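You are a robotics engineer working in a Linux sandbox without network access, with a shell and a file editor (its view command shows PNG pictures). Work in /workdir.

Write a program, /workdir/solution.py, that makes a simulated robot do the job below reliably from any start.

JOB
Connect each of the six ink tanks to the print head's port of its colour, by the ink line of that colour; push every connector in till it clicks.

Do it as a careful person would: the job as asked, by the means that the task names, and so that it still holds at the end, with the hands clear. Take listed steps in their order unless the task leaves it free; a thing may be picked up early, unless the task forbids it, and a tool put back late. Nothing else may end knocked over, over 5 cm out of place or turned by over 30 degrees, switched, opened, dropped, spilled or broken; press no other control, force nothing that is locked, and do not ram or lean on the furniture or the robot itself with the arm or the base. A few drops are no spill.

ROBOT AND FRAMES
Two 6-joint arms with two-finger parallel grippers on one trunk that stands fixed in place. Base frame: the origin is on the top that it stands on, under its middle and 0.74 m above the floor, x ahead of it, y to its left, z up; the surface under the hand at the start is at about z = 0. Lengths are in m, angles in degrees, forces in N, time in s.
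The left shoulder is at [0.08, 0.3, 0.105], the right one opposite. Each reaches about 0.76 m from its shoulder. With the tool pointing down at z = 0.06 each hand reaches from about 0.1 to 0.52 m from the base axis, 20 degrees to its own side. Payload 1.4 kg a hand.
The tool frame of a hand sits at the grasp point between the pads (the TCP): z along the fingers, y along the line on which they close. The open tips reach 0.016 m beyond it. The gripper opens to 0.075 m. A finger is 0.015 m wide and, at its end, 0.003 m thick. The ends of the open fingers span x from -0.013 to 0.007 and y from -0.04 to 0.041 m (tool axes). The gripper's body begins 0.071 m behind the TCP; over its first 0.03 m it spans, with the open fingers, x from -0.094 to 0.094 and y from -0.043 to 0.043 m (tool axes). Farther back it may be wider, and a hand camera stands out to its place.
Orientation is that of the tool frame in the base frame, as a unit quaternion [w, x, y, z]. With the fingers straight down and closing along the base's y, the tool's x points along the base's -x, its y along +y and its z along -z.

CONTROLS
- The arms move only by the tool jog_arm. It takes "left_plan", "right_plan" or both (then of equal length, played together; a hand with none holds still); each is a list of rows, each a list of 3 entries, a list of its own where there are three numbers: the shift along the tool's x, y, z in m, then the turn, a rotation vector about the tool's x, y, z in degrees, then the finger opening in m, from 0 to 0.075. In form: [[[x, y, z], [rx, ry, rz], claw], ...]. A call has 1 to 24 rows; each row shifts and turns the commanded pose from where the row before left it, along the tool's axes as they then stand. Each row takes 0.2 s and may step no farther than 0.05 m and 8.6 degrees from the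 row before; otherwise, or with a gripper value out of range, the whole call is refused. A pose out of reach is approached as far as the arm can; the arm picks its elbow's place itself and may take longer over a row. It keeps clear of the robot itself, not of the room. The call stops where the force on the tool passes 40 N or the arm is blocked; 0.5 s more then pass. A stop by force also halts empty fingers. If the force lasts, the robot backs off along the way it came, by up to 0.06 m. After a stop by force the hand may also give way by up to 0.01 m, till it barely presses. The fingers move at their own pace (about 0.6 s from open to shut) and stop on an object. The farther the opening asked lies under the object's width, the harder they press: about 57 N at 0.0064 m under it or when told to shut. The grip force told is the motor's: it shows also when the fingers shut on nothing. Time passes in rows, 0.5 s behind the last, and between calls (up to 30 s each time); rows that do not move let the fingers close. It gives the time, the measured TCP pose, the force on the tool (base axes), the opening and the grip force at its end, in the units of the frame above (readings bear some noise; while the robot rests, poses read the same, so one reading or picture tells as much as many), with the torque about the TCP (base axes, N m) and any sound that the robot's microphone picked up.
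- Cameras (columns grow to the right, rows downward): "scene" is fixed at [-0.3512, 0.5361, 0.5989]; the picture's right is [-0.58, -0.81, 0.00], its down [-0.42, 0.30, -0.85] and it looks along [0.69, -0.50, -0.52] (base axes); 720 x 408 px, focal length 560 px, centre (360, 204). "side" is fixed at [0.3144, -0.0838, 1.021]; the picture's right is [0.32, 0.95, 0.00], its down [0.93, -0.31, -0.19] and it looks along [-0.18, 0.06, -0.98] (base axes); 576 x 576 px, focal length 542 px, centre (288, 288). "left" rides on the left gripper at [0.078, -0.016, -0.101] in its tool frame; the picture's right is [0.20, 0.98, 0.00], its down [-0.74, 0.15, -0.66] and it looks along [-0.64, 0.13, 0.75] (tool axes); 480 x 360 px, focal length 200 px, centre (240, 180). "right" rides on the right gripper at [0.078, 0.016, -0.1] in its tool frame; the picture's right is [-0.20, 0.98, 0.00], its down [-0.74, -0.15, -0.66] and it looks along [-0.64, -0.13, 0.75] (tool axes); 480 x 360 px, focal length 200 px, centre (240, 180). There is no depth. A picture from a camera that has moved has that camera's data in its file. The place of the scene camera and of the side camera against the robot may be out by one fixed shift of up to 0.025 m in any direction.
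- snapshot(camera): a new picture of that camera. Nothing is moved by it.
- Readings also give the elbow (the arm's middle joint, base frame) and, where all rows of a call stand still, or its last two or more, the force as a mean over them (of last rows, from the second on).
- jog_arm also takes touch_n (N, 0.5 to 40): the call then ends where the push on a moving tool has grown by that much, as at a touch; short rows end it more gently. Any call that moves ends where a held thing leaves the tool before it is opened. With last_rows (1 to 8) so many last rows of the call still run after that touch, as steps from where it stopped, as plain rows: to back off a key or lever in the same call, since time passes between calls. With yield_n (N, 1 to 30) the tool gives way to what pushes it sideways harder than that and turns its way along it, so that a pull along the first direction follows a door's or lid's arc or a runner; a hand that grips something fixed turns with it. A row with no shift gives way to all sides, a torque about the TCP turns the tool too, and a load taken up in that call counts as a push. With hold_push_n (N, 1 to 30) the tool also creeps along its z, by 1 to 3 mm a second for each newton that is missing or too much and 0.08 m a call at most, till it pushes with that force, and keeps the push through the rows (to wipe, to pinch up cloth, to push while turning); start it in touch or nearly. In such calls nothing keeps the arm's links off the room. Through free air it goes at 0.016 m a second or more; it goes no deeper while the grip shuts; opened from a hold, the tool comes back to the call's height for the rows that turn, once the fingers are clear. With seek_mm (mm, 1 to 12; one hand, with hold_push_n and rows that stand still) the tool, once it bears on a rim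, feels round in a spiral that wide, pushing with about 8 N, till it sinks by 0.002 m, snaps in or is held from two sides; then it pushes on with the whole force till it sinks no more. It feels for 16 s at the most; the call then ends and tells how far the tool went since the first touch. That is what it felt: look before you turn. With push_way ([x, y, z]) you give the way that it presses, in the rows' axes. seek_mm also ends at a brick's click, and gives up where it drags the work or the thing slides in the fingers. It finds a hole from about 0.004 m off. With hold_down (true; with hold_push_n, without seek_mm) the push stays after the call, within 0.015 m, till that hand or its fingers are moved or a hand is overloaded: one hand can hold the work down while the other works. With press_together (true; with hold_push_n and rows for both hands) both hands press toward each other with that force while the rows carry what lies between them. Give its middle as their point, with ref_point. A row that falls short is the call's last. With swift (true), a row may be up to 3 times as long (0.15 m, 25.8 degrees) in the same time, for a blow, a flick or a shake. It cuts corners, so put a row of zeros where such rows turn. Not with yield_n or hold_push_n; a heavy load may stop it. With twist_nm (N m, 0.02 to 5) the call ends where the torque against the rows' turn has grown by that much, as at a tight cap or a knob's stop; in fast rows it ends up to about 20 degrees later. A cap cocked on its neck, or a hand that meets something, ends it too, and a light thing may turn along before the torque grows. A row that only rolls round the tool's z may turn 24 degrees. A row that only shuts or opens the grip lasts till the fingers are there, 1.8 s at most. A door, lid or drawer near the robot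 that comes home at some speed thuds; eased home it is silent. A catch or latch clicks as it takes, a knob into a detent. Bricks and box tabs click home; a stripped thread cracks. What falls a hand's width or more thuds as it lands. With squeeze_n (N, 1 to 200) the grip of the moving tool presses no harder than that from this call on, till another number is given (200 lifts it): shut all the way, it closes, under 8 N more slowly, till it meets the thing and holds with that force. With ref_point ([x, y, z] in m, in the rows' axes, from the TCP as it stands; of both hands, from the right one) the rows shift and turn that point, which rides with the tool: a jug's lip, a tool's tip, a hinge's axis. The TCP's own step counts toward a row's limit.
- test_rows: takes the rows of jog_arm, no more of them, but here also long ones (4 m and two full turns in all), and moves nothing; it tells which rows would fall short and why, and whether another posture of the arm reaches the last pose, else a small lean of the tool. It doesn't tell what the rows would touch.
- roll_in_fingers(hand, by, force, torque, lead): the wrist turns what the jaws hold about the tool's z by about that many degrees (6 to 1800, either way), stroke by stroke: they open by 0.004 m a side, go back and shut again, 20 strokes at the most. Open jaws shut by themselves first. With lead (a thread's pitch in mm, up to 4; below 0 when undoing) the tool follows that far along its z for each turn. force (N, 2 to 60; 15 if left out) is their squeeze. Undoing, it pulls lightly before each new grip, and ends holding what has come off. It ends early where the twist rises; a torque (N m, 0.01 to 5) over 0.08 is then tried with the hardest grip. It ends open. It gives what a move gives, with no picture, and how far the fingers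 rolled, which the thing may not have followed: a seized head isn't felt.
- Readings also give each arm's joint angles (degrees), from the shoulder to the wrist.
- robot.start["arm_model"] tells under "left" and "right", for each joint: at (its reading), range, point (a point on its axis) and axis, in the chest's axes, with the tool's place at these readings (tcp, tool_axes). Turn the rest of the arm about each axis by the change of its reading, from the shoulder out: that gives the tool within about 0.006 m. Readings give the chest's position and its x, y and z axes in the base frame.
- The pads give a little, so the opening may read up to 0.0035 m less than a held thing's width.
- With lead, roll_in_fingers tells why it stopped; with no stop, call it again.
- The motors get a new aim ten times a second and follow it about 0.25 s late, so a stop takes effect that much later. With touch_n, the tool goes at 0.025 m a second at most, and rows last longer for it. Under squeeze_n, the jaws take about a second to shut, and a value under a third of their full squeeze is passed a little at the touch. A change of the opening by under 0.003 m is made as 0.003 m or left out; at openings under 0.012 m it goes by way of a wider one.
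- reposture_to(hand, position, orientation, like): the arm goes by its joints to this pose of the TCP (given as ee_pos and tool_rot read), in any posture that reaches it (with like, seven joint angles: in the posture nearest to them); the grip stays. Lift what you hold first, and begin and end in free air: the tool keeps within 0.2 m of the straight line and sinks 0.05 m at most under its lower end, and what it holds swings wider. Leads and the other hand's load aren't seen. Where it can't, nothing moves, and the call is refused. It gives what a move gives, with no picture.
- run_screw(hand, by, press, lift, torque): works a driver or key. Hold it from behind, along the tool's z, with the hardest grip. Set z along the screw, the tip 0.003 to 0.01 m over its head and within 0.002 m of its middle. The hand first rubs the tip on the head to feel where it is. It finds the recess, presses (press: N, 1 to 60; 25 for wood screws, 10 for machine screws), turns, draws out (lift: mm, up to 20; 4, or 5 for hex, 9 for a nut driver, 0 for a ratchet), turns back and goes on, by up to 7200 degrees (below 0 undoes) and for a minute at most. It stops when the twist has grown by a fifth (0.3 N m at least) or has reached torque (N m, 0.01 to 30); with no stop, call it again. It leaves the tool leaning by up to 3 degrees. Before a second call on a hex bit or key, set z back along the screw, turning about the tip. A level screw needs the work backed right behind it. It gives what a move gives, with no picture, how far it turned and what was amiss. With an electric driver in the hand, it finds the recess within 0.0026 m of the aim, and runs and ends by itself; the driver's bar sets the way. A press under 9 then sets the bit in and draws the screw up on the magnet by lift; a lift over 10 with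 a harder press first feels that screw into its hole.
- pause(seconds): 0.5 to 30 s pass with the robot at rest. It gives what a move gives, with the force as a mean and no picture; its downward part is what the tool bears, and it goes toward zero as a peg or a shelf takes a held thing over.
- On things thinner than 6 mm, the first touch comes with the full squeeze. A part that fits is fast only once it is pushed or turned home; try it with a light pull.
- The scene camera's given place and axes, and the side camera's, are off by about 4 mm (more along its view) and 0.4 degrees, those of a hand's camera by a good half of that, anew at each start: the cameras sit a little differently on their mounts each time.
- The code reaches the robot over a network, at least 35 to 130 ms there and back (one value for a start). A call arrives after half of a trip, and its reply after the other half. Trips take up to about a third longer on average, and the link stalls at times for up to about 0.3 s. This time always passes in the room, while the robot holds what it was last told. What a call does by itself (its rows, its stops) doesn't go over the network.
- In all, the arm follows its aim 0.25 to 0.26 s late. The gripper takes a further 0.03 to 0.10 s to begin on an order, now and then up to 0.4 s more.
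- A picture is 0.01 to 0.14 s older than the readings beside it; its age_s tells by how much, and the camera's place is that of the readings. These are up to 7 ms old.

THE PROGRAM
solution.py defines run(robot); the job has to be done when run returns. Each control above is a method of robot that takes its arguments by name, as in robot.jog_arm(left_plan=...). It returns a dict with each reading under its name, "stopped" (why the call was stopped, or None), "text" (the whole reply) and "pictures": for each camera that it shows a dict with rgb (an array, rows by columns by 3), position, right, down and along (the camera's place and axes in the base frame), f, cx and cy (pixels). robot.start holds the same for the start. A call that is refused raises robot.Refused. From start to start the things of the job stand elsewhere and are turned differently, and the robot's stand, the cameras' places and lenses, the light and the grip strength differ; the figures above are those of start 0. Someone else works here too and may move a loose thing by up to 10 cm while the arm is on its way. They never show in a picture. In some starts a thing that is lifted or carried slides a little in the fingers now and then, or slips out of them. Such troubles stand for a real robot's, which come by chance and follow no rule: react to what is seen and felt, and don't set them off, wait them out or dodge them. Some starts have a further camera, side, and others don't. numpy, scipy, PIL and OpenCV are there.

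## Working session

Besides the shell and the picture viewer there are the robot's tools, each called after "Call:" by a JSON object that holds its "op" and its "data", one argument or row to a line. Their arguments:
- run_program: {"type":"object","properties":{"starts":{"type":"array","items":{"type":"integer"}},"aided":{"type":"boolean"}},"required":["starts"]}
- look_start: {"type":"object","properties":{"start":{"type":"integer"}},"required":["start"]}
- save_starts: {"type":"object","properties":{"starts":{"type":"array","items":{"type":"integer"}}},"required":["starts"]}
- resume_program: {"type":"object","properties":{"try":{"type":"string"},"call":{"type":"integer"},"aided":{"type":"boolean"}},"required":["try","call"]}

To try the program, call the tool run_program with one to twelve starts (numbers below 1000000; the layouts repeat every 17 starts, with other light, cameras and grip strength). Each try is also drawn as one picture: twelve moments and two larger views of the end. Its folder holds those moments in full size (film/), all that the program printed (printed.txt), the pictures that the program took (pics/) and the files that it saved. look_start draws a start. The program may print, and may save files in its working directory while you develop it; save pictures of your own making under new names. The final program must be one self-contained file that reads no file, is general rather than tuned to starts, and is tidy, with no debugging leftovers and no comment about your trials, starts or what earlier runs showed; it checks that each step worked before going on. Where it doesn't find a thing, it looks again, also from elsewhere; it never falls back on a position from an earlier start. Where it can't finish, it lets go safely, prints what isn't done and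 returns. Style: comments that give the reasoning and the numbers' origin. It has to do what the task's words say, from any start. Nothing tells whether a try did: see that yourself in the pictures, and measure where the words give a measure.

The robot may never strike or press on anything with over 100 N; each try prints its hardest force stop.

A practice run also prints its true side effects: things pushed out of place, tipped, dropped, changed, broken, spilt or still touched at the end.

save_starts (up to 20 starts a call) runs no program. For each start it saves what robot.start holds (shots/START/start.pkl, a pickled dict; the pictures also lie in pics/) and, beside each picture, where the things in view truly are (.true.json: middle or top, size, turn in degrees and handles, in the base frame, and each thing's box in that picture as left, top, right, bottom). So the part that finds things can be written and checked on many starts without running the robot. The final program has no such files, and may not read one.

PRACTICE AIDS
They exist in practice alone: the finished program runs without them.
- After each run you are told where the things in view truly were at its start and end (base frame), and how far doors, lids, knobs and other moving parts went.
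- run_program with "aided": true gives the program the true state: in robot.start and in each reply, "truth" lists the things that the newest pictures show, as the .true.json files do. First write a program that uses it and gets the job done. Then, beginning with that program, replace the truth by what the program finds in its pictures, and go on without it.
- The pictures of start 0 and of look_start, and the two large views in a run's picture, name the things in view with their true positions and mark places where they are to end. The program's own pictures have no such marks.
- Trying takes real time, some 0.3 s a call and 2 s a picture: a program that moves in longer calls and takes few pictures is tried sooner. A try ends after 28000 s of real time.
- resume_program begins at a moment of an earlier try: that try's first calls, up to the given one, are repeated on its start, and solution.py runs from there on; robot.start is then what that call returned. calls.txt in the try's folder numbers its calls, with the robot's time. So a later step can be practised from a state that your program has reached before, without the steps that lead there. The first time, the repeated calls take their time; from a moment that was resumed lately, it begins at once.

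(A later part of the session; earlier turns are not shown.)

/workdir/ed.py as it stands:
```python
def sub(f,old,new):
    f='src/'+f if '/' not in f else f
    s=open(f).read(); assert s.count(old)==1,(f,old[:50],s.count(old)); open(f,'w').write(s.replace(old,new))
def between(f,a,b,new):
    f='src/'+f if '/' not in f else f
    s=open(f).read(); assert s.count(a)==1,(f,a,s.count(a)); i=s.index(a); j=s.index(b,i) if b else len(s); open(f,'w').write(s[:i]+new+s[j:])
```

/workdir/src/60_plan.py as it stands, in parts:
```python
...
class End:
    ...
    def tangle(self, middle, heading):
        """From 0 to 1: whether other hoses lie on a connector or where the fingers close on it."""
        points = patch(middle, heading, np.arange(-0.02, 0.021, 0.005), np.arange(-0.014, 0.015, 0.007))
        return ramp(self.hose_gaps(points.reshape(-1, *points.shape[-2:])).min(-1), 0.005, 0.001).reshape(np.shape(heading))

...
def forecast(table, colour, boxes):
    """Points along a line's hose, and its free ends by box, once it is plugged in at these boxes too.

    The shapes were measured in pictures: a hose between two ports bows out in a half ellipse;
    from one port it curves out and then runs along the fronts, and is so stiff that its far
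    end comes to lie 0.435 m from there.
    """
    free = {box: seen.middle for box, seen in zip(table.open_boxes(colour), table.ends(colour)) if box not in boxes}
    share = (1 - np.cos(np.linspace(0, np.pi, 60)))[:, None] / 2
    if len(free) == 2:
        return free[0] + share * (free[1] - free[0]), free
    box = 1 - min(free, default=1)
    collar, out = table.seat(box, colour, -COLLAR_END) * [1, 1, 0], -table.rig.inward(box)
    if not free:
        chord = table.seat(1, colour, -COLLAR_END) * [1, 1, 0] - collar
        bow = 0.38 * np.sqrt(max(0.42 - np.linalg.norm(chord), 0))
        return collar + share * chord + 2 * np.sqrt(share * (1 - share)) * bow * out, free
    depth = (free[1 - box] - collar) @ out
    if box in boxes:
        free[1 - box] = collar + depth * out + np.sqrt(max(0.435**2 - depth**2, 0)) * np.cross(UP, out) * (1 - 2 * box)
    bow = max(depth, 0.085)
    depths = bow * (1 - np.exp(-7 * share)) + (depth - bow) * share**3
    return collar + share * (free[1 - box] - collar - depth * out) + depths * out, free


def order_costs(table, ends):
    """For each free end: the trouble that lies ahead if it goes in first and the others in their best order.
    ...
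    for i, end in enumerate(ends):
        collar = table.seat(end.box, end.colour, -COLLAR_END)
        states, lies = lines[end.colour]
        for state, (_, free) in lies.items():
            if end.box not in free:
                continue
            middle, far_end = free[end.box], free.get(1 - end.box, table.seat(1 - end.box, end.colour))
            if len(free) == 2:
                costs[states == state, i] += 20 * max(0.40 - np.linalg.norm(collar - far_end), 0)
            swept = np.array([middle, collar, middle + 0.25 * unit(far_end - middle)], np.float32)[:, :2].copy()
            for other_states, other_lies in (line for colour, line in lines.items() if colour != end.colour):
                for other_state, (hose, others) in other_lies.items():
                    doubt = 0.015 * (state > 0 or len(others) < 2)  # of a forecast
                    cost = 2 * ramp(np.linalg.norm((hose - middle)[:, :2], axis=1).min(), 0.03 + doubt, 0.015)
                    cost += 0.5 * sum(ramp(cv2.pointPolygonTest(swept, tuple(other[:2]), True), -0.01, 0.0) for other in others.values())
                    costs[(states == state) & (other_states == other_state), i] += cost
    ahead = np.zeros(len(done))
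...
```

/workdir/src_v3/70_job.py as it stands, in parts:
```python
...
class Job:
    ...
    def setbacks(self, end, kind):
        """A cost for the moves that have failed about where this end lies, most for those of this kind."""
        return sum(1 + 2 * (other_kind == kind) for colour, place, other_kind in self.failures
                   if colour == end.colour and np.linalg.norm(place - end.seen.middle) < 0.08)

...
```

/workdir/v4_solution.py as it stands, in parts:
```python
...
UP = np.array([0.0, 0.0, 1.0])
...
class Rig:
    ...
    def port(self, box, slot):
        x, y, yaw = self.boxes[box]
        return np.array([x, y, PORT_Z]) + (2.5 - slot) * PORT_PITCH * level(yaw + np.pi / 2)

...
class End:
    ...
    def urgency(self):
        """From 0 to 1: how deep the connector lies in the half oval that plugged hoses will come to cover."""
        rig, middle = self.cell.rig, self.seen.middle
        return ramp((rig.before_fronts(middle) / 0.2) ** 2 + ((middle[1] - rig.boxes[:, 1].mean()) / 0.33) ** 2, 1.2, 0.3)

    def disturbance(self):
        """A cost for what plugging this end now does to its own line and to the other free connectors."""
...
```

```bash
cd /workdir && cat src/70_job.py && cat mk.sh
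```

```text
# --------------------------------------------------------------------------- the job

MOST_GAP = 0.003  # a connector that hasn't clicked stands out by 0.004 m or more
MOST_MOVES = 16  # for one line; two to four are the rule
# Where the left hand looks from at first (the right one mirrored): x, y, z, yaw, tilt. The
# ports are seen from many sides, which is what tells the joints' errors apart.
FIRST_VIEWS = [(0.26, 0.36, 0.16, 0, 8), (0.28, 0.34, 0.10, -55, 35), (0.30, 0.20, 0.08, 0, 42), (0.30, 0.0, 0.10, 0, 42),
               (0.27, 0.08, 0.10, 55, 30), (0.26, 0.10, 0.16, 0, 8), (0.18, 0.10, 0.14, 0, 0), (0.18, 0.36, 0.14, 0, 8)]
# The hand's tilt and how far it stands before a spot, so that the spot shows above the fingertips.
TABLE_STANCES = ((8, 0.04), (8, 0.085), (-12, -0.02), (-12, -0.07))
PORT_STANCES = ((25, 0.085), (35, 0.12))


class Job:
    def __init__(self, robot):
        self.cell = Cell(robot)
        self.rig, self.hands = self.cell.rig, self.cell.hands
        self.table = Table(self.rig)
        self.moves = dict.fromkeys(COLOURS, 0)
        self.hints = {colour: [] for colour in COLOURS}  # where a line's free ends should be by now
        self.searched = set()                            # lines sought in vain since their last move
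        self.history = {colour: [] for colour in COLOURS}
        self.silent = set()                              # ends that went in without a click
        self.home = set()                                # ends that the last check saw fully in

    # ---- looking

    def survey(self):
        """Find the ports and the lines; where that fails, look again from a little to either side."""
        for hand in self.hands.values():
            # The hands start close over the boxes: first straight back and up.
            hand.opening = 0.0
            hand.line(np.array([0.25, hand.pose()[0][1], 0.17]), tool_rot(0.0, np.radians(10)))
        shots = []
        for shift in ([0, 0, 0], [-0.02, -0.07, 0.02], [-0.02, 0.07, 0.02]):
            for hand in self.hands.values():
                for x, y, z, yaw, tilt in FIRST_VIEWS:
                    if hand.travel(np.add([x, hand.side * y, z], shift), tool_rot(hand.side * np.radians(yaw), np.radians(tilt))):
                        shots.append(hand.look())
                own = [shot for shot in shots if shot.arm is hand.arm]
                if len(own) > 3:
                    hand.arm.measure_fingertip(own)
            if find_boxes(self.rig, shots):
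                # Steep pictures place things best, so they have the last word.
                for shot in sorted(shots, key=lambda shot: -shot.rot[2, 2]):
                    self.table.note(shot)
                return True
        return False

    def look_at(self, spot, yaws=(0, 45, -45, 90, -90), stances=TABLE_STANCES):
        """A picture of a spot, from the first of these sides that a hand can reach; None if from none."""
        hands = sorted(self.hands.values(), key=lambda hand: abs(hand.chain.base[1] - spot[1]) - 0.25 * hand.at_work())
        for yaw in np.radians(yaws):
            for hand in hands:
                for tilt, ahead in stances:
                    pos, rot = np.r_[spot[:2], 0.16] - ahead * level(yaw), tool_rot(yaw, np.radians(tilt))
                    if hand.can_stand(pos, rot, hand.opening):
                        hand.opening = 0.0
                        if hand.travel(pos, rot):
                            return self.table.note(hand.look())
        return None

    def locate(self, colour):
        """Look where a line's free ends should be, from three sides, and then all over its reach."""
        table, anchor = self.table, self.table.anchor(colour)
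        centre = np.r_[0.3, self.rig.boxes[:, 1].mean(), 0.0]
        grid = [np.array([x, y, 0.0]) for x in (self.rig.boxes[:, 0].min() - 0.09, 0.22, 0.12) for y in np.arange(-0.6, 0.61, 0.2)]
        grid = [spot for spot in grid if np.linalg.norm(spot - (centre if anchor is None else anchor)) < 0.55]
        grid.sort(key=lambda spot: min(np.linalg.norm(spot - hint) for hint in self.hints[colour] or [centre]))
        sides = ((0, 45, -45, 90, -90), (60, 30, 90), (-60, -30, -90))
        for spot, yaws in [(hint, yaws) for yaws in sides for hint in self.hints[colour]] + [(spot, sides[0]) for spot in grid]:
            if table.known(colour):
                return
            if all(np.linalg.norm(seen.middle - spot) > 0.08 for seen in table.ends(colour)):
                self.look_at(spot, yaws)
        if not table.known(colour):
            log(' NOT FOUND', colour)  #dev
            self.searched.add(colour)

    # ---- handling

    def sight(self, seen, grasp):
        """Bring the hand over a connector and measure it afresh from there; None if that fails."""
        hand, table = grasp.hand, self.table
        for _ in range(3):
            pos, rot = grasp.pose(seen.middle, seen.heading)
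            if not hand.travel(pos + HOVER * UP, rot):
                return None
            view = table.note(hand.look())
            fresh = [new for new in table.ends(seen.colour) if new.shot is view.shot and np.linalg.norm(new.middle - seen.middle) < 0.15]
            # A hose may hide much of it from here, but it is enough to see that it still lies there.
            new = fresh[0] if fresh else fit_lying(view, seen.colour, seen.middle, seen.heading)
            moved = np.linalg.norm(new.middle - seen.middle)
            log('   sight', bool(fresh), new.middle[:2], '%.0f' % np.degrees(new.heading), new.fit.round(2), 'moved %.1f' % (moved * 1e3)); tag('hover', used=(new.colour, new.middle, new.heading), prior=(seen.middle, seen.heading))  #dev
            if not fresh and (new.fit[0] < 0.52 or moved > 0.015):
                table.forget(seen.colour, seen.middle)
                return None
            if not grasp.possible(new.middle, new.heading, 0.0005):
                log('   not possible')  #dev
                return None
            if moved < 0.015:
                # Lengthwise this flat view is no better than the last one, so the two are averaged.
                way = level(new.heading)
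                new.middle = new.middle + np.clip((seen.middle - new.middle) @ way / 2, -0.003, 0.003) * way
                return new
            seen = new
        return None

    @staticmethod
    def lower(hand, pos, rot):
        """Gently down to a pose close below, or till the hand touches; returns the height that is left."""
        if not hand.line(pos, rot, 0.005, touch_n=8):
            hand.settle(pos, rot, 0.002, 1)
        log('   down', ((hand.pose()[0] - pos) * 1e3).round(1), (hand.cell.reply['stopped'] or '')[:70])  #dev
        return hand.pose()[0][2] - pos[2]

    @staticmethod
    def let_go(hand, away):
        """Open the fingers, not so wide as to meet the neighbours, and leave by this shift."""
        hand.grip(0.026)
        hand.towing = False
        pos, rot = hand.pose()
        hand.line(pos + away, rot)

    def close_on(self, grasp, middle, heading):
        """Take hold of something below the hand; True if the opening shows that it worked.

        The fingers come down shut and open only just over the thing. So they part any hoses
        that hang over it, and can't get one between them.
        """
        hand = grasp.hand
        pos, rot = grasp.pose(middle, heading)
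        top = pos + (grasp.top + 0.002 - grasp.height) * UP
        hand.settle(top + 0.025 * UP, rot, tries=2)
        top[2] += self.lower(hand, top, rot) + 0.005  # fingers that open in touch with it would roll it away
        hand.settle(top, rot, tries=2)
        hand.grip(grasp.opening)
        # The joints' friction may pass for a touch, so a stop a few millimetres short doesn't count.
        reached = self.lower(hand, pos, rot) < 0.007
        for rise in (0.0, 0.002) if reached else ():  # a little higher, the fingers miss a hose that lies alongside
            if rise:
                hand.grip(grasp.opening)
            hand.settle(pos + rise * UP, rot, 0.0008 if rise else 0.0025, 2 if rise else 1)
            hand.grip(0.0)
            log('   grip', hand.reading('width'))  #dev
            if grasp.holds():
                hand.towing = True
                return True
            if hand.reading("width") < grasp.widths[0]:
                break
        keep(hand.look(), 'failed')  #dev
        self.let_go(hand, HOVER * UP)
        return False

    @staticmethod
    def lift(hand, way):
        """Lift a connector backward and nose down, which sheds the hoses that lie over its tip."""
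        pos, rot = hand.pose()
        for back, dip in ((0.04, 30), (0.04, 15), (0.04, 0), (0.02, 15), (0.02, 0), (0.0, 0)):
            places = pos + np.outer([0.02, 0.045, 0.07, 0.07], UP) - np.outer([0.15, 0.7, 1, 1], back * way)
            rots = np.array([turn(np.radians(dip) * share * np.cross(UP, way)) @ rot for share in (0, 1, 1, 0)])
            if hand.can_stand(places, rots, 0.015, 0.0005, floor=False).all():
                break
        return not hand.follow(hand.chain.joints(places, rots))

    def take(self, seen, grasp):
        """Take hold of a connector. Returns its middle and axis in tool axes, or None."""
        hand = grasp.hand
        hand.opening = 0.0
        seen = self.sight(seen, grasp)
        if seen is None:
            return None
        self.table.forget(seen.colour, seen.middle)
        if not self.close_on(grasp, seen.middle, seen.heading):
            return None
        # Shut fingers have centred the connector and turned it into line with them.
        pos, rot = hand.pose()
        way = level(yaw_tilt(rot)[0] + grasp.shut().twist)
        middle = rot.T @ (seen.middle + grasp.along * (level(seen.heading) - way) - pos)
        return middle * [1, 0, 1], unit(rot.T @ way * [1, 0, 1])

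    def put_down(self, held, landing=None, allowed=None):
        """Lay what the hand holds at a landing, or else just below, a safe way from the boxes; True in the first case."""
        hand = held.hand
        if hand.reading("width") < 0.0005:  # it has slipped out
            hand.towing = False
            return False
        pos, rot = held.pose(*landing) if landing else hand.pose()
        landed = bool(landing) and hand.travel(pos + HOVER * UP, rot, allowed)
        if not landed:
            pos, rot = hand.pose()
            pos[0] -= np.clip(0.08 - self.rig.before_fronts(pos), 0, max(pos[2] - 0.02, 0))
            hand.line(pos, rot)
            pos[2] = held.pose(pos, 0.0)[0][2]
        hand.line(pos + min(hand.pose()[0][2] - pos[2], 0.025) * UP, rot)
        self.lower(hand, pos + 0.001 * UP, rot)
        self.let_go(hand, HOVER * UP)
        return landed

    def carry(self, end, grasp, landing):
        """Take a free end to its landing or, without one, into its port; True if it got there."""
        hand, table, colour = grasp.hand, self.table, end.colour
        others = [seen.middle for seen in table.ends(colour) if seen is not end.seen]
        self.hints[colour] = [end.seen.middle] + others
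        held = self.take(end.seen, grasp)
        if held is None:
            return False
        table.forget(colour)
        grasp, (middle, axis) = grasp.shut(), held
        lifted = self.lift(hand, hand.pose()[1] @ axis) and grasp.holds()
        keep(hand.look(), 'lifted', held=(middle, axis), colour=colour)  #dev

        def span(pos, rot):
            return np.linalg.norm(pos + rot @ (middle - COLLAR_END * axis) - end.anchor, axis=-1)

        def allowed(pos, rot):
            return end.anchor is None or span(pos, rot).max() < max(HOSE_REACH + 0.015, span(*hand.pose()) + 0.003)

        plugging = Plugging(self.cell, grasp, end.box, table.slot(end.box, colour), middle, axis)
        if lifted and landing is None and plugging.run(allowed):
            table.plugged.add((end.box, colour))
            if not plugging.clicked:
                self.silent.add((end.box, colour))
            log(' PLUGGED', colour, end.box, 't', self.cell.reply['time_s'])  #dev
            self.let_go(hand, -0.055 * hand.pose()[1][:, 2])
            done, here = True, table.seat(end.box, colour, -COLLAR_END)
            self.hints[colour] = []
        else:
            spare = None
            if plugging.arrived:  # it was brought to the port in vain
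                at = hand.pose()[0], yaw_tilt(hand.pose()[1])[0]
                spare = end.best_landing(grasp, *at, end.landings(*at))
                log('   spare', spare)  #dev
            done = self.put_down(grasp, spare[1:] if spare else lifted and landing, allowed) and landing is not None
            here = hand.pose()[0] * [1, 1, 0]
            self.hints[colour] = [here]
        # The other end is dragged along where the hose doesn't reach it any more.
        self.hints[colour] += [here + (other - here) * min((HOSE_LENGTH + COLLAR_END) / np.linalg.norm(other - here), 1) for other in others]
        return done

    def pull_by_hose(self, colour, lost):
        """Drag an end that can't be seen or taken where it lies into the open; True if it moved."""
        table = self.table
        others = [seen.middle for seen in table.ends(colour) if seen.middle is not lost]
        if lost is not None:
            self.look_at(lost)
        plan = hose_pull(self.cell, table, colour, lost)
        log(' pull', colour, lost, plan and (plan[0].hand.name, np.degrees([plan[0].twist, plan[0].tilt]).round(), plan[1], round(np.degrees(plan[2])), plan[3]))  #dev
        if plan is None:
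            return False
        grasp, point, heading, shift = plan
        hand = grasp.hand
        hand.opening = 0.0
        pos, rot = grasp.pose(point, heading)
        if not hand.travel(pos + HOVER * UP, rot):
            return False
        # From here the camera looks along the hose, so that its height makes no error across it.
        table.note(hand.look())
        points, _ = table.hose_spots(colour)
        if not len(points) or np.linalg.norm(points - point, axis=1).min() > 0.03:
            return False
        point = points[np.argmin(np.linalg.norm(points - point, axis=1))]
        if not (grasp.possible(point, heading, 0.0005) and self.close_on(grasp, point, heading)):
            return False
        pos, rot = grasp.pose(point, heading)
        caught = hand.follow(hand.chain.joints(pos + [0.03 * UP, 0.03 * UP + shift, 0.006 * UP + shift], rot))
        self.let_go(hand, HOVER * UP)
        table.forget(colour)
        self.hints[colour] = [(point if lost is None else lost) + shift] + others
        return not caught

    # ---- checking

    def seat_gap(self, box, colour, view):
        """How far a connector stands out of its port, or None if it isn't there; any doubt gets a second look."""
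        home, inward, found = self.table.seat(box, colour), self.rig.inward(box), []
        for yaws in (None, (30, -30), (-30, 0)):
            view = self.look_at(home, yaws, PORT_STANCES) if yaws else view
            if view is not None:
                gap, fit = fit_seated(view, colour, home, inward)
                log('   seat', box, colour, '%.1f %.2f' % (gap * 1e3, fit)); tag('final')  #dev
                found += [gap] if fit > 0.6 else []
                if found and found[-1] < MOST_GAP:
                    break
        return min(found, default=None)

    def push_again(self, box, colour, gap):
        """Take hold of a connector that sits loosely in its port, and push it home."""
        slot, inward = self.table.slot(box, colour), self.rig.inward(box)
        middle = self.table.seat(box, colour, -gap)
        for hand in hands_for(self.cell, box, slot)[:1]:
            grasp = Grasp(hand)
            pos, rot = grasp.pose(middle - 0.002 * inward, heading_of(inward))
            pos += (PORT_Z - LYING_Z) * UP
            hand.opening = 0.028
            if hand.travel(pos - 0.055 * rot[:, 2], rot):
                hand.line(pos, rot, 0.005, touch_n=8)
                hand.grip(0.0)
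                pos, rot = hand.pose()
                plugging = Plugging(self.cell, grasp, box, slot, rot.T @ (middle - pos), rot.T @ inward)
                plugging.push_home()
                log(' again', colour, box, gap, plugging.clicked, hand.reading('width'))  #dev
                self.let_go(hand, -0.055 * rot[:, 2])

    def check(self):
        """Look at every plugged end, and mend what isn't home; True if all was well."""
        self.home, well = set(), True
        for box in (0, 1):
            for first in (0, 3):
                ends = [(box, colour) for colour in self.rig.colours[box][first:first + 3] if (box, colour) in self.table.plugged]
                view = ends and self.look_at(self.rig.port(box, first + 1), (0, 30, -30), PORT_STANCES)
                for end, gap in [(end, self.seat_gap(*end, view)) for end in ends]:
                    if gap is None:
                        log(' check: out', end)  #dev
                        self.table.plugged.remove(end)
                        self.hints[end[1]] = [self.table.seat(*end, -0.05) * [1, 1, 0]]
                    elif gap >= MOST_GAP or end in self.silent:
                        self.push_again(*end, max(gap, 0))
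                    else:
                        self.home.add(end)
                    well &= end in self.home
                    self.silent.discard(end)
        return well

    # ---- deciding

    def choose(self, colours):
        """The end to deal with next and its move, or None.

        What an end itself costs has to be paid sooner or later, so it counts little. It counts
        more to get connectors out of the way before plugged hoses come to lie over them.
        """
        ends = [End(self.cell, self.table, seen, box, self.history[colour]) for colour in colours if self.table.known(colour)
                for seen, box in zip(self.table.ends(colour), self.table.open_boxes(colour))]
        ranks = [end.disturbance() - 3 * end.urgency() + end.tangle(end.seen.middle, end.seen.heading)
                 + end.setbacks(end.seen.middle) for end in ends]
        best, least = None, np.inf
        for i in np.argsort(ranks):
            if ranks[i] < least:
                cost, *move = ends[i].best_move()
                if ranks[i] + 0.35 * cost < least:
                    best, least = (ends[i], *move), ranks[i] + 0.35 * cost
                    note = 'rank %.1f cost %.1f' % (ranks[i], cost)  #dev
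        if best: log(' choose', best[0].colour, best[0].box, best[1], note, best[0].seen.middle[:2], '%.0f' % np.degrees(best[0].seen.heading), best[2] and (best[2].hand.name[0], np.degrees([best[2].twist, best[2].tilt]).round()), best[3] and (best[3][0][:2], round(np.degrees(best[3][1]))), 'tg %.1f' % best[0].tangle(best[0].seen.middle, best[0].seen.heading), 't', round(self.cell.reply['time_s']), '#', len(SHOTS))  #dev
        return best

    def step(self):
        """Make the least troublesome move; False once none is left."""
        colours = [colour for colour in COLOURS if self.table.open_boxes(colour) and self.moves[colour] < MOST_MOVES]
        if not colours:
            return False
        for colour in colours:
            if colour not in self.searched:
                self.locate(colour)
        choice = self.choose(colours)
        if choice is None:
            colour = colours[0]
            self.pull_by_hose(colour, None)
        else:
            end, kind, grasp, landing = choice
            colour = end.colour
            done = self.carry(end, grasp, landing) if grasp else self.pull_by_hose(colour, end.seen.middle)
            self.history[colour].append((end.seen.middle, kind, grasp, not done))
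        self.moves[colour] += 1
        self.searched.discard(colour)
        return True

    def work(self):
        """One round of plugging and checking; True if another one would bring nothing."""
        if self.rig.tanks is None and not self.survey():
            return True
        log('boxes', self.rig.boxes.ravel(), len(self.table.loose), 'loose', self.rig.tanks, *[(a.errors[2, :3] * 1e3).round(1) if a.fingertip is not None else None for a in self.rig.arms.values()])  #dev
        while self.step():
            pass
        return self.check()

    def release(self):
        """After an interruption: let go of what a hand holds, in its port or on the table."""
        for hand in self.hands.values():
            if hand.towing:
                pos, rot = hand.pose()
                if self.rig.before_fronts(pos) < 0.03:
                    self.let_go(hand, -0.055 * rot[:, 2])
                else:
                    self.put_down(Grasp(hand, 0.0, yaw_tilt(rot)[1]))
                self.table.loose.clear()

    def leave(self):
        """Take the hands clear, and tell what isn't done."""
        for hand in self.hands.values():
            if hand.at_work() and not hand.go(*hand.rest):
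                pos, rot = hand.pose()
                hand.line(pos + [-0.05, 0, 0.05], rot, touch_n=10)
        if self.rig.tanks is None:
            print("Not done: the ports were not found, so no line is connected.")
            return
        missing = [f"{colour} at the {'tank' if box == self.rig.tanks else 'print head'}"
                   for colour in COLOURS for box in (0, 1) if (box, colour) not in self.home]
        print("Not done: " + ", ".join(missing) + "." if missing else "All twelve connectors are home.")


def run(robot):
    job = Job(robot)
    for _ in range(4):
        try:
            if job.work():
                break
        except Exception as error:  # whatever it was, no hand may be left holding a line
            print("Interrupted:", repr(error))
            import traceback; log(traceback.format_exc())  #dev
            job.release()
    job.leave()
    log('end t', job.cell.reply['time_s']); save_shots(job.cell)  #dev
#!/bin/bash
cd /workdir; cat src/[0-7]*.py dev.py "$@" > solution.py && python3 -c "import solution" && echo built
```

```bash
cd /workdir && cat src/00_head.py src/45_table.py src/65_plug.py; cat t32.py; cat t28.py
```

```text
import cv2
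import numpy as np
from scipy.spatial.transform import Rotation
# --------------------------------------------------------------------------- what lies on the table

CELL = 0.002
CELLS = np.stack(np.meshgrid(np.arange(0.0, 0.46, CELL), np.arange(-0.72, 0.72, CELL), [0.002], indexing="ij"), -1)[:, :, 0]
TRAY = 0.04  # a flat tray with a dark rim reaches this far from the boxes' fronts


def disc(radius):
    return cv2.getStructuringElement(cv2.MORPH_ELLIPSE, (2 * radius + 1,) * 2)


def long_and_thin(cells):
    """What is left of a map without blobs as thick as a connector and specks under 0.02 m long."""
    cells = cells.astype(np.uint8)
    thin = cells > cv2.dilate(cv2.morphologyEx(cells, cv2.MORPH_OPEN, disc(3)), disc(2))
    _, labels, sizes, _ = cv2.connectedComponentsWithStats(thin.astype(np.uint8))
    return thin & (np.hypot(sizes[:, cv2.CC_STAT_WIDTH], sizes[:, cv2.CC_STAT_HEIGHT]) * CELL > 0.02)[labels]


class Table:
    """The newest knowledge of the lines: which ends are in, where the others lie, and a map of hoses."""

    def __init__(self, rig):
        self.rig = rig
        self.plugged = set()  # (box, colour)
        self.loose = []       # sightings, the newest last
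        self.hoses = {colour: np.zeros(CELLS.shape[:2], np.uint8) for colour in COLOURS}

    def slot(self, box, colour):
        return self.rig.colours[box].index(colour)

    def seat(self, box, colour, along=0.0):
        """A point on the axis of a connector that is home in its port, counted from its middle."""
        return self.rig.port(box, self.slot(box, colour)) + (SPIGOT - TIP + along) * self.rig.inward(box)

    def open_boxes(self, colour):
        return [box for box in (0, 1) if (box, colour) not in self.plugged]

    def anchor(self, colour):
        """Where the hose leaves the line's plugged end, if it has one."""
        return next((self.seat(box, colour, -COLLAR_END) for box in (0, 1) if (box, colour) in self.plugged), None)

    def ends(self, colour):
        """The line's known free ends, from left to right like the boxes."""
        return sorted((seen for seen in self.loose if seen.colour == colour), key=lambda seen: -seen.middle[1])

    def known(self, colour):
        return len(self.ends(colour)) == len(self.open_boxes(colour))

    def forget(self, colour, near=None):
        """Drop a line's sightings; with near, only those of the end there, as its two ends lie far apart."""
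        self.loose = [old for old in self.loose
                      if old.colour != colour or (near is not None and np.linalg.norm(old.middle - near) > 0.15)]

    def add(self, seen):
        self.forget(seen.colour, seen.middle)
        self.loose.append(seen)
        for old in [old for old in self.loose if old.colour == seen.colour][::-1][len(self.open_boxes(seen.colour)):]:
            self.loose.remove(old)

    def credible(self, seen):
        shot = seen.shot
        pixel = shot.project(seen.middle)
        plugged = [shot.project(self.seat(*end)) for end in self.plugged if end[1] == seen.colour]
        return (seen.fit[0] > 0.66 and seen.fit[1] > 0.38 and seen.lead > 0.04 and shot.inside(pixel, 12)
                and self.rig.before_fronts(seen.middle) > 0.025
                and all(np.linalg.norm(pixel - other) > 0.015 * shot.f / shot.depth(seen.middle) for other in plugged))

    def note(self, shot):
        """Take in what a picture shows."""
        measure_rings(self.rig, shot)
        view = TableView(self.rig, shot)
        found = sightings(view, [colour for colour in COLOURS if self.open_boxes(colour)])
        keep(shot, 'table', found=[(s.colour, s.middle, s.heading, s.fit, s.lead, self.credible(s)) for s in found])  #dev
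        for seen in sorted(found, key=lambda seen: seen.fit.sum()):
            if self.credible(seen):
                self.add(seen)
        # Only steep rays are mapped: along flat ones a hose in the air would land far off.
        pixels = shot.project(CELLS)
        fresh = ((sample(view.on_table.astype(np.float32), pixels) > 0.99) & (shot.depth(CELLS) > 0.03)
                 & (unit(shot.pos - CELLS)[..., 2] > 0.6) & (self.rig.before_fronts(CELLS) > TRAY))
        for colour, hoses in self.hoses.items():
            ink = view.inks[colour]
            if colour == "black":  # shadows pass for black at a glance, but they aren't as dark, and hug connectors
                bodies = cv2.morphologyEx((view.other_ink(colour) > 0.5).astype(np.uint8), cv2.MORPH_OPEN, disc(3))
                ink = ink * (view.relative.max(2) < 0.55) * (1 - cv2.dilate(bodies, disc(4)))
            hoses[fresh] = long_and_thin(sample(ink.astype(np.float32), pixels) > 0.4)[fresh]
        return view

    def hose_gaps(self, colour):
        """A function that tells how far points lie from the hoses of the other lines."""
        others = np.max([hoses for other, hoses in self.hoses.items() if other != colour], 0)
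        gaps = cv2.distanceTransform(1 - others, cv2.DIST_L2, 5) * CELL
        return lambda points: sample(gaps, ((points - CELLS[0, 0]) / CELL)[..., 1::-1], 1.0)

    def hose_spots(self, colour):
        """Points and headings of the straight bits of a line's hose."""
        points = CELLS[self.hoses[colour] > 0]
        spots = []
        for point in points[::3]:
            near = points[np.linalg.norm(points - point, axis=1) < 0.018]
            if len(near) > 12:
                spread, ways = np.linalg.eigh(np.cov(near[:, :2].T))
                if spread[1] > 0.009**2 and spread[0] < 0.0022**2:
                    spots.append([*near.mean(0), heading_of(ways[:, 1])])
        spots = np.reshape(spots, (-1, 4))
        return spots[:, :3], spots[:, 3]

    def obstacles(self, but=None):
        """Points on the axes of all connectors but one."""
        points = [seen.middle + along * level(seen.heading) for seen in self.loose if seen is not but for along in (-0.01, 0.01)]
        return np.array(points + [self.seat(*end, along) for end in self.plugged for along in (0.0, -0.02)] + [UP])
# --------------------------------------------------------------------------- plugging in

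# How far a joint's servo gives way per N m, measured by pushing. The wrist is so soft that a
# plain push of 20 N would tip the hand by over 15 degrees and wedge the connector.
SERVO_GIVE = np.radians([0.19, 0.19, 0.19, 5.3, 5.3, 5.3])
MOST_LEAD = 0.096  # the robot stops as blocked where the command leads the tool by 0.1 m
PUSHES = (11, 14, 17, 19, 22, 25, 28)  # N; push fits take up to about 25 N, and a call stops at 40 N
TWISTS = np.radians([0, 6, 6, 0, -6, -6, 0])  # a twist to and fro frees a connector that friction holds cocked


class Plugging:
    """Brings the connector in a hand into its port."""

    def __init__(self, cell, grasp, box, slot, middle, axis):
        self.cell, self.grasp, self.hand, self.box, self.slot = cell, grasp, grasp.hand, box, slot
        self.middle, self.axis = middle, axis  # of the connector, in tool axes
        self.bias = np.zeros(3)                # what the last picture adds to the arm's model
        self.command = read_pose(cell.reply, self.hand.name)  # what the servos aim at, while in touch
        self.torques = np.zeros(6)             # what they bear for the push
        self.arrived = self.clicked = False

    def frame(self):
        """Rows: into the port, to the left, up."""
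        inward = self.cell.rig.inward(self.box)
        return np.array([inward, np.cross(UP, inward), UP])

    def tip(self):
        return self.middle + TIP * self.axis

    def pose(self, place):
        """The tool pose that holds the connector level, its tip at this place in the port's frame."""
        frame = self.frame()
        tilt = np.clip(np.arctan2(self.axis[2], -self.axis[0]), np.radians(41), np.radians(50))
        rot = tool_rot(heading_of(frame[0]), tilt)
        return self.cell.rig.port(self.box, self.slot) + place @ frame - self.bias - rot @ self.tip(), rot

    def place(self):
        """Where the tip is in the port's frame; a push bends the arm by more than its motors read."""
        pos, rot = self.hand.chain.pose(self.hand.q() - self.hand.arm.errors[1] * self.torques)
        return self.frame() @ (pos + rot @ self.tip() + self.bias - self.cell.rig.port(self.box, self.slot))

    def look(self, pitch):
        """Measure the connector in the fingers and the ports beyond; False if it isn't there."""
        if not self.grasp.holds():
            log('   lost it', self.hand.reading('width'))  #dev
            return False
        rig, shot = self.cell.rig, self.hand.look()
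        measure_rings(rig, shot)
        if len(shot.rings) > 2:
            rig.shots.append(shot)
            rig.solve(1)
        self.middle, self.axis, contrast = fit_held(shot, self.middle, self.axis, np.array([0.003, 0.003, 0.002, pitch]))
        pos, rot = self.hand.pose()
        self.bias = shot.from_tool(self.tip()) - pos - rot @ self.tip()
        keep(shot, 'held', held=(self.middle, self.axis), port=(self.box, self.slot)); log('   held', (self.middle * 1e3).round(1), 'tilt %.1f c %.2f' % (np.degrees(np.arctan2(self.axis[2], -self.axis[0])), contrast), 'rings', len(shot.rings), 'bias', (self.bias * 1e3).round(1), 'place', (self.place() * 1e3).round(1), 'w', self.hand.reading('width'))  #dev
        return contrast > 0.25

    def aim(self, place, push, twist):
        """The command and the joint torques with which the tip, resting at this place, pushes straight in.

        The wrist's servo is aimed as far ahead as it will give way. What would take more lead
        than that comes from the stiff joints alone, as a push that also bears down.
        """
        chain, arm = self.hand.chain, self.hand.arm
        pos, rot = self.pose(place)
        tip, rot = pos + rot @ self.tip(), turn(twist * self.frame()[0]) @ rot
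        pos = tip - rot @ self.tip()
        q = chain.joints(pos, rot)
        ahead, _, upward = self.frame() @ chain.jacobian(q, tip)[:3]
        give = SERVO_GIVE + arm.errors[1]
        beyond = max(push - MOST_LEAD / np.linalg.norm(chain.jacobian(q, pos)[:3] @ (give * ahead)), 0)
        torques = push * ahead - beyond * ahead[3] / upward[3] * upward
        return chain.pose(arm.read_joints(q) + give * torques), torques

    def press(self, place, push=0.0, twisting=False, step=0.012):
        """Push at this place with this force, or pull; False after a stop."""
        hand = self.hand
        commands, torques = zip(*[self.aim(place, push, twist) for twist in (TWISTS if twisting else [0.0])])
        stopped = hand.jog(hand.rows([self.command, *commands], step))
        self.clicked |= place[0] > 0 and push >= 0 and "snap" in self.cell.reply.get("heard", "")
        self.command, self.torques = commands[-1], torques[-1]
        if stopped:
            self.command, self.torques = read_pose(self.cell.reply, hand.name), np.zeros(6)
        log('   press', (np.array(place) * 1e3).round(1), '%.1f' % push, '->', (self.place() * 1e3).round(1), 'yt', np.degrees(yaw_tilt(hand.pose()[1])).round(1), 'F', hand.reading('ft_force'), self.cell.reply.get('heard', ''))  #dev
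        return not stopped

    def line_up(self, offset):
        """Close in on the port in short steps, so that the joints' friction keeps its sign."""
        for gap in (0.010, 0.008, 0.006, 0.005):
            self.hand.line(*self.pose(offset - [gap, 0, 0]))
            if gap < 0.009 and np.abs(self.place() - offset)[1:].max() < 0.0007:
                break
        log('   lined', (self.place() * 1e3).round(1))  #dev
        self.command = read_pose(self.cell.reply, self.hand.name)

    def bear(self, pushes):
        """Push with these forces in turn till it clicks, then ease off so that the hand won't spring.

        Returns False where the hand runs off because nothing holds the tip.
        """
        place = self.place() + [0, 0, 0.0008]  # the tip rests on the bottom of its hole, which has this much play
        steady = True
        for push in pushes:
            if self.clicked or not (self.grasp.holds() and self.press(place + [0.0015, 0, 0], push, push > 5)):
                break
            now = self.place()
            steady = now[0] < SPIGOT + 0.014 and np.abs(now - place)[1:].max() < 0.012
            if not steady:
                log('   runaway', now)  #dev
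                break
            place[0] = min(now[0], SPIGOT + 0.006)
        self.press(place)
        return steady

    def enter(self, offset):
        """Slide the tip into the hole; False on a miss, where the box's front keeps it from getting deeper."""
        self.press(offset + [0.009, 0, 0], step=0.003)
        if self.place()[0] < 0.0045:
            self.bear((4, 6, 8))
        log('   entered', (self.place() * 1e3).round(1))  #dev
        return self.clicked or self.place()[0] > 0.004

    def correct_pitch(self):
        """Pictures tell well where the collar is, but less well the pitch; the hole now tells the tip's height."""
        up, collar = np.cross(self.axis, [0, 1, 0]), self.middle - COLLAR_MIDDLE * self.axis
        rise = -0.7 * np.clip(self.place()[2] + 0.0012, -0.004, 0.004)  # a tip that is in reads 0.0012 m low on average
        self.axis = unit(self.axis + up * rise / (TIP + COLLAR_MIDDLE))
        self.middle = collar + COLLAR_MIDDLE * self.axis

    def push_home(self):
        """Push harder and harder. Easing off lets a cocked connector right itself, so a second push may do it."""
        if not self.clicked and self.bear((4, 8) + PUSHES) and not self.clicked:
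            self.bear(PUSHES)

    def draw_back(self):
        """Take the tip out again, with a light pull and a twist where it sticks; False if it stays in."""
        for pull in (0.0, 3.0, 6.0):
            place = self.place()
            self.press(place - [0.006, 0, 0], -pull, pull > 0)
            if self.place()[0] < place[0] - 0.003:
                break
        else:
            self.press(place)
            return False
        self.press(np.array([-0.016, 0.0, 0.0]), step=0.004)
        return True

    def run(self, allowed):
        """True once the connector sits in its port, clicked or not; else the hand ends in front of it."""
        hand = self.hand
        over = np.array([-0.035, 0.0, 0.035])
        self.arrived = hand.travel(*self.pose(over), allowed)
        if not (self.arrived and self.look(0.05)):
            return False
        pushes = 0
        for offset in np.array([[0, 0, 0.5], [0, 0, 0.5], [0, 0, 4], [0, 0, -3]]) / 1000:
            # Coming down close to the front leaves hoses that cross there under the connector.
            ways = [hand.chain.joints(*self.pose(offset + [-0.015, 0, rise])) for rise in (0.025, 0.0)]
            if pushes == 2 or hand.follow(ways) or not self.look(0.035):
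                break
            self.line_up(offset)
            if self.enter(offset):
                pushes += 1
                self.correct_pitch()
                self.push_home()
            if self.clicked or not self.draw_back():
                return True
        hand.line(*self.pose(over))
        return False
exec(open('devload.py').read())
import re
rows=[]
for r in sys.argv[1:]:
    rig,shots=reload_run('runs/'+r); rig.tanks=0; tb=Table(rig)
    ev=[]
    for l in open('runs/'+r+'/dev.txt'):
        m=re.match(r" choose (\w+) (\d) (\w+) .*# (\d+)",l)
        if m: ev.append([int(m[4]),m[1],int(m[2]),False])
        if l.startswith(' PLUGGED'): ev[-1][3]=True
    done=set()
    for n,c,b,ok in ev:
        if not ok or c in done: continue
        done.add(c); col=tb.seat(b,c,-COLLAR_END)
        def far(idx):
            for i in idx:
                for f in getattr(shots[i],'found',[]):
                    if f[0]==c and f[5] and (f[1][1]-col[1])*(2*b-1)>0.1: return f
        a,z=far(range(n-1,-1,-1)),far(range(n+2,len(shots)))
        if a and z:
            rows.append((np.linalg.norm(a[1]-col),r[-3:],c[0]+str(b),rig.before_fronts(a[1]),rig.before_fronts(z[1])-rig.before_fronts(a[1]),np.linalg.norm((z[1]-col)[:2]),np.degrees(wrap(z[2]-a[2]))*(2*b-1)))
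rows.sort()
A=np.array([[r[0],*r[3:]] for r in rows])
for r in rows[:22]: print('%.3f %s %s depth %.3f %+.3f span %.3f turn %+.0f'%r)
for lo,hi in ((0,.33),(.33,.38),(.38,.44),(.44,.5),(.5,1)):
    m=(A[:,0]>lo)&(A[:,0]<=hi); print(lo,hi,m.sum(),A[m,2:].mean(0),A[m,2:].std(0))
exec(open('devload.py').read())
def stow(view, colour, middle, axis):
    shot=view.shot
    collar=shot.project(shot.from_tool(middle-COLLAR_MIDDLE*axis))
    rows,cols=np.indices(view.clear.shape)
    away=np.hypot(cols-collar[0],rows-collar[1])
    res={}
    for other,ink in view.inks.items():
        if other==colour: continue
        if other=='black': ink=ink*(view.relative.max(2)<0.55)
        solid=((ink>0.5)&view.clear).astype(np.uint8)
        half=cv2.distanceTransform(solid,cv2.DIST_L2,5)
        # the thickest point on each of several arcs
        arcs=[half[(np.abs(away-r)<1)&(rows<collar[1])&(np.abs(cols-collar[0])<0.5*r+14)].max() for r in (18,24,30,40,50,60)]
        res[other]=np.array(arcs)
    return res
out=[]
for r in sys.argv[1:]:
    rig,shots=reload_run('runs/'+r)
    for i,s in enumerate(shots):
        if s.tag=='lifted' and s.tool_pos[2]>0.04 or s.tag=='snag' and shots[i+1].tag=='lifted':
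            t=s if s.tag=='lifted' else shots[i+1]
            res=stow(TableView(rig,s),t.colour,*t.held)
            c=max(res,key=lambda c:np.sort(res[c])[1])
            out.append((np.sort(res[c])[1],r[-3:],i,t.colour,c,res[c].round(1),round(np.degrees(yaw_tilt(s.tool_rot)[1])),round(s.tool_pos[2],3)))
for o in sorted(out,key=lambda o:-o[0])[:30]: print(*o)
print(len(out))
```

```bash
cd /workdir && python3 - <<'E'
from ed import *
sub('src/70_job.py','''        ranks = [end.disturbance() - 3 * end.urgency() + end.tangle(end.seen.middle, end.seen.heading)
                 + end.setbacks(end.seen.middle) for end in ends]
''','''        if not ends:
            return None
        ranks = order_costs(self.table, ends)
        ranks += [end.tangle(end.seen.middle, end.seen.heading) + end.setbacks(end.seen.middle) for end in ends]
''')
E
./mk.sh; ls runs | tr '\n' ' '; cat devload.py; timeout 500 python3 t32.py $(ls runs | grep -E '^(016)_')
```

```text
built
002_start0 003_start5 004_start0 004_start12 004_start5 005_start0 005_start12 005_start5 006_start5 007_start1 007_start10 007_start11 007_start12 007_start13 007_start14 007_start16 007_start3 007_start4 007_start6 008_start1 008_start13 008_start16 008_start3 008_start4 008_start6 009_start0 009_start1 009_start12 009_start4 010_start0 010_start12 011_start1 011_start12 011_start13 011_start3 011_start4 011_start6 012_start1 012_start10 012_start12 012_start14 012_start3 012_start6 013_start10 014_start10 015_start10 016_start102 016_start104 016_start106 016_start107 016_start109 016_start110 016_start111 016_start112 016_start113 016_start115 016_start117 016_start118 import pickle,glob,time,sys
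for f in sorted(glob.glob('src/[0-7]*.py')): exec(compile(open(f).read(),f,'exec'))
np.set_printoptions(precision=4,suppress=True,linewidth=200)
DATA=[1,3,4,6,10,11,12,13,14,16]
def load(st):
    L,T,S=pickle.load(open(f'runs/007_start{st}/data.pkl','rb'))
    S['pictures']={h:p for t,h,p,r in L if t=='start'}
    rig=Rig(S); shots=[]
    for tag,h,pic,r in L:
        s=Shot(rig.arms[h],pic,r[h+'_width']); s.tag=tag; shots.append(s)
    return rig,shots,T
def reload_run(d):
    d=pickle.load(open(d+'/shots.pkl','rb')); rig=Rig(d['start']); rig.boxes=d['boxes']; rig.colours=d['colours']; shots=[]
    for h,e in d['errors'].items(): rig.arms[h].errors=e if len(e)==3 else e[[0,1,3]]
    for l in d['shots']:
        s=Shot.__new__(Shot); s.__dict__.update(l); s.arm=rig.arms[l['hand']]; s.rings=[]; s.terms=s.arm.error_terms(s.q); s.true_q=s.arm.true_joints(s.q); shots.append(s)
    return rig,shots
def draw_conn(im,shot,middle,axis,scale,off=(0,0),parts=(1,2,3),col=(0,0,255)):
    for i in parts:
        px=(outline(shot,middle,axis,i)-off+0.5)*scale-0.5
        cv2.polylines(im,[cv2.convexHull(np.round(px*16).astype(np.int32))],True,col,1,cv2.LINE_AA,4)
D=np.radians
def log(*a): pass
def keep(*a,**k): pass
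def tag(*a,**k): pass
def note_truth(r): pass
0.144 112 o1 depth 0.133 +0.027 span 0.456 turn +169
0.199 113 c0 depth 0.198 -0.037 span 0.442 turn +175
0.291 104 c1 depth 0.191 +0.004 span 0.354 turn -22
0.326 106 c1 depth 0.178 +0.003 span 0.323 turn +3
0.335 117 c1 depth 0.192 +0.005 span 0.379 turn -14
0.341 113 m1 depth 0.116 -0.001 span 0.414 turn -16
0.346 118 m1 depth 0.082 -0.000 span 0.396 turn +10
0.346 109 g0 depth 0.235 -0.002 span 0.353 turn -27
0.349 104 g0 depth 0.280 +0.016 span 0.420 turn +5
0.349 107 b1 depth 0.109 -0.001 span 0.368 turn -8
0.361 110 g0 depth 0.222 -0.005 span 0.399 turn -8
0.369 102 m1 depth 0.102 +0.006 span 0.405 turn +13
0.380 104 y1 depth 0.248 +0.004 span 0.423 turn +9
0.385 107 g0 depth 0.228 +0.000 span 0.419 turn -3
0.387 115 y1 depth 0.248 +0.002 span 0.410 turn -7
0.387 106 b1 depth 0.106 +0.001 span 0.415 turn -1
0.392 115 c1 depth 0.089 +0.006 span 0.397 turn -21
0.409 107 y1 depth 0.265 +0.002 span 0.434 turn +0
0.412 110 y1 depth 0.315 +0.007 span 0.451 turn +7
0.413 109 y1 depth 0.247 -0.001 span 0.441 turn +2
0.424 117 y1 depth 0.306 +0.002 span 0.445 turn +5
0.425 111 g0 depth 0.269 +0.002 span 0.448 turn +3
0 0.33 4 [-0.0006  0.3939 81.3541] [ 0.023   0.0566 91.1014]
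0.33 0.38 8 [ 0.0023  0.3917 -5.6379] [ 0.0063  0.0217 12.8374]
0.38 0.44 14 [ 0.0022  0.4307 -1.0641] [0.0024 0.0157 7.3351]
0.44 0.5 20 [ 0.005   0.4388 -3.6096] [0.006  0.0094 8.0902]
0.5 1 26 [0.0041 0.4436 1.8432] [ 0.024   0.0066 10.093 ]
```

```bash
cd /workdir && python3 - <<'E'
from ed import *
sub('src/60_plan.py','''    from one port it curves out and then runs along the fronts, and is so stiff that its far
    end comes to lie 0.435 m from there.
''','''    from one port it curves out and then runs along the fronts. The far end keeps its distance
    from them, and the stiff hose pushes it 0.035 m farther off, up to 0.44 m from the port.
''')
sub('src/60_plan.py','''        free[1 - box] = collar + depth * out + np.sqrt(max(0.435**2 - depth**2, 0)) * np.cross(UP, out) * (1 - 2 * box)
''','''        span = min(np.linalg.norm(free[1 - box] - collar) + 0.035, 0.44)
        free[1 - box] = collar + depth * out + np.sqrt(max(span**2 - depth**2, 0)) * np.cross(UP, out) * (1 - 2 * box)
''')
sub('src/60_plan.py','20 * max(0.40 - np.linalg.norm(collar - far_end), 0)','20 * max(0.37 - np.linalg.norm(collar - far_end), 0)')
E
./mk.sh; cat t31.py; timeout 500 python3 t31.py 016_start107 016_start113 016_start104; cat t13.py
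```

```text
built
exec(open('devload.py').read())
import re,types
for r in sys.argv[1:]:
    rig,shots=reload_run('runs/'+r); rig.tanks=0
    tb=Table(rig)
    for s in sorted(shots[:16],key=lambda s:-s.rot[2,2]): tb.note(s)
    real=[(m[1],int(m[2])) for m in re.finditer(r"PLUGGED (\w+) (\d)",open('runs/'+r+'/dev.txt').read())]
    import copy
    res=[]
    for mode in ('real','best'):
        t=Table(rig); t.loose=[copy.copy(s) for s in tb.loose]; out=[]; tot=None; t0=time.time()
        for k in range(12):
            ends=[types.SimpleNamespace(colour=c,box=b,seen=s) for c in COLOURS for s,b in zip(t.ends(c),t.open_boxes(c))]
            c=order_costs(t,ends)
            if k==0: dt=time.time()-t0; tot=c.min()
            i=int(np.argmin(c)) if mode=='best' else [(e.colour,e.box) for e in ends].index(real[k])
            e=ends[i]
            d=min((np.linalg.norm((forecast(t,o,[])[0]-e.seen.middle)[:,:2],axis=1).min(),o) for o in COLOURS if o!=e.colour)
            out.append('%s%d'%(e.colour[0],e.box)+('(%s%d)'%(d[1][0],d[0]*1e3) if d[0]<0.025 else ''))
            _,free=forecast(t,e.colour,[e.box])
            if free: [s for s in t.ends(e.colour) if s is not e.seen][0].middle=free[1-e.box]
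            t.loose.remove(e.seen); t.plugged.add((e.box,e.colour))
        print(r[-3:],mode,'%.1f'%tot,' '.join(out),'%.2fs'%dt)
107 real 1.4 m0 g0 m1 b1 b0(o9) g1 y1 y0 c0(m18) c1(g7) o1 o0(c6) 0.03s
107 best 1.4 o0 b0 m0 c0 m1 b1 o1 c1 g0 y0 g1 y1 0.03s
113 real 4.5 m1(b5) b0 b1 o1 o0 c0 c1 m0 g1 y1 g0 y0 0.03s
113 best 4.5 b0(m21) b1 m1 o1 o0 c0 c1 m0 g1 y1 g0 y0 0.03s
104 real 3.0 b0(o24) b1 m0 m1 o1(c7) o0 y1 y0 g0 c1 c0 g1 0.03s
104 best 3.0 o0 b0 m0 c0 m1 b1 o1 c1 g1 g0 y0 y1 0.03s
import solution as M, numpy as np, pickle, time, sys, cv2
from fake import Fake
M.log=print
def load(st):
    L,T,S=pickle.load(open(f'runs/007_start{st}/data.pkl','rb')); return L
for st in eval(sys.argv[1]):
    job=M.Job(Fake(st)); L=load(st)
    sv=[M.Shot(job.rig.arms[h],pic,r[h+'_width']) for t,h,pic,r in L if t=='survey']
    M.find_boxes(job.rig,sv)
    for s in sorted(sv,key=lambda s:-s.rot[2,2]): job.table.note(s)
    print(st,len(job.table.loose),job.rig.tanks); t=time.time(); o=[]
    for c in M.COLOURS:
        for seen,box in zip(job.table.ends(c),(0,1)):
            if job.table.known(c):
                e=M.End(job.cell,job.table,seen,box,[]); m=e.best_move(); o.append('%s%d %s %.1f'%(c[:3],box,m[1],m[0]))
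    print(' | '.join(o)); print('%.1fs'%(time.time()-t)); t=time.time(); job.choose(M.COLOURS); print('%.1fs'%(time.time()-t))
    if len(sys.argv)>2:
        for h in job.hands.values(): h.go(*h.rest)
        job.sight=lambda seen,grasp: seen if grasp.hand.travel(*(lambda p,r:(p+M.HOVER*M.UP,r))(*grasp.pose(seen.middle,seen.heading))) else None
        M.Grasp.holds=lambda s: True
        job.step(); job.pull_by_hose('cyan',None); job.table.plugged.add((0,'cyan')); job.check(); job.push_again(0,'cyan',0.004)
```

```bash
cd /workdir && timeout 550 python3 t28.py $(ls runs | grep -E '^(016)_')
```

```text
5.0 111 88 yellow magenta [6. 5. 5. 6. 6. 6.] 42 0.089
4.3938 111 58 orange magenta [4.  4.4 5.  5.  5.  5. ] 32 0.092
4.1969 107 119 orange yellow [4.  4.2 4.4 5.  5.2 5.2] 43 0.086
4.1969 111 80 orange magenta [4.  4.2 4.4 5.  5.  5.2] 43 0.089
3.5969 107 22 black magenta [3.2 3.6 3.6 3.6 4.  4. ] 31 0.087
3.5969 112 40 orange magenta [0.  3.6 3.6 4.2 4.2 5. ] 43 0.087
3.0 110 52 orange magenta [1.4 3.2 3.  3.  3.  4. ] 42 0.087
3.0 117 40 orange black [3.  3.  3.  4.  3.6 3.6] 42 0.087
2.8 107 125 orange yellow [1.4 2.8 3.  2.8 3.2 3.2] 42 0.087
2.1969 106 62 yellow cyan [2.2 2.8 1.  2.2 2.2 2.2] 42 0.09
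2.1969 107 43 black orange [2.  2.2 2.8 5.8 3.6 4.2] 42 0.087
2.1969 110 45 orange magenta [2.  2.2 4.  4.2 4.4 5. ] 45 0.094
2.1969 111 17 green cyan [2.2 2.  2.2 2.2 2.2 2.2] 43 0.086
2.1969 111 40 black yellow [2.2 2.2 2.2 2.8 2.8 2.8] 42 0.085
2.0 102 17 black magenta [4.2 2.  2.  2.2 2.2 2.8] 42 0.086
2.0 104 17 black magenta [4.2 2.  2.2 2.  2.  2. ] 43 0.086
2.0 109 48 cyan green [2.  2.  2.  2.  2.2 2.2] 0 0.093
2.0 113 41 orange magenta [1.4 2.  2.  2.  2.  2.2] 43 0.089
2.0 113 50 cyan orange [0.  2.  2.  2.2 2.8 2.8] 43 0.088
2.0 115 23 black orange [4.  2.2 2.  2.  2.  2. ] 43 0.085
2.0 115 49 orange green [1.  6.  7.6 3.  2.  2.2] 0 0.09
2.0 117 35 orange cyan [2.  3.  0.  2.  2.  2.2] 42 0.089
2.0 117 44 green cyan [2.8 4.2 1.4 2.  2.2 2. ] 43 0.089
2.0 118 17 black magenta [3.6 1.  2.  2.  2.  2.2] 43 0.089
1.4 110 26 black magenta [1.4 1.4 1.4 2.  1.4 2. ] 43 0.086
1.4 111 27 magenta black [1.4 1.  2.  2.  2.  2. ] 42 0.086
1.4 112 26 black magenta [0.  1.4 2.  2.2 2.  2.2] 43 0.087
1.4 112 77 cyan orange [1.4 2.  2.  1.4 2.  1. ] 42 0.088
1.4 113 17 magenta black [1.4 2.  1.  1.4 1.4 1.4] 43 0.086
1.4 113 36 orange black [1.4 1.4 1.4 1.4 1.4 2. ] 43 0.088
184
```

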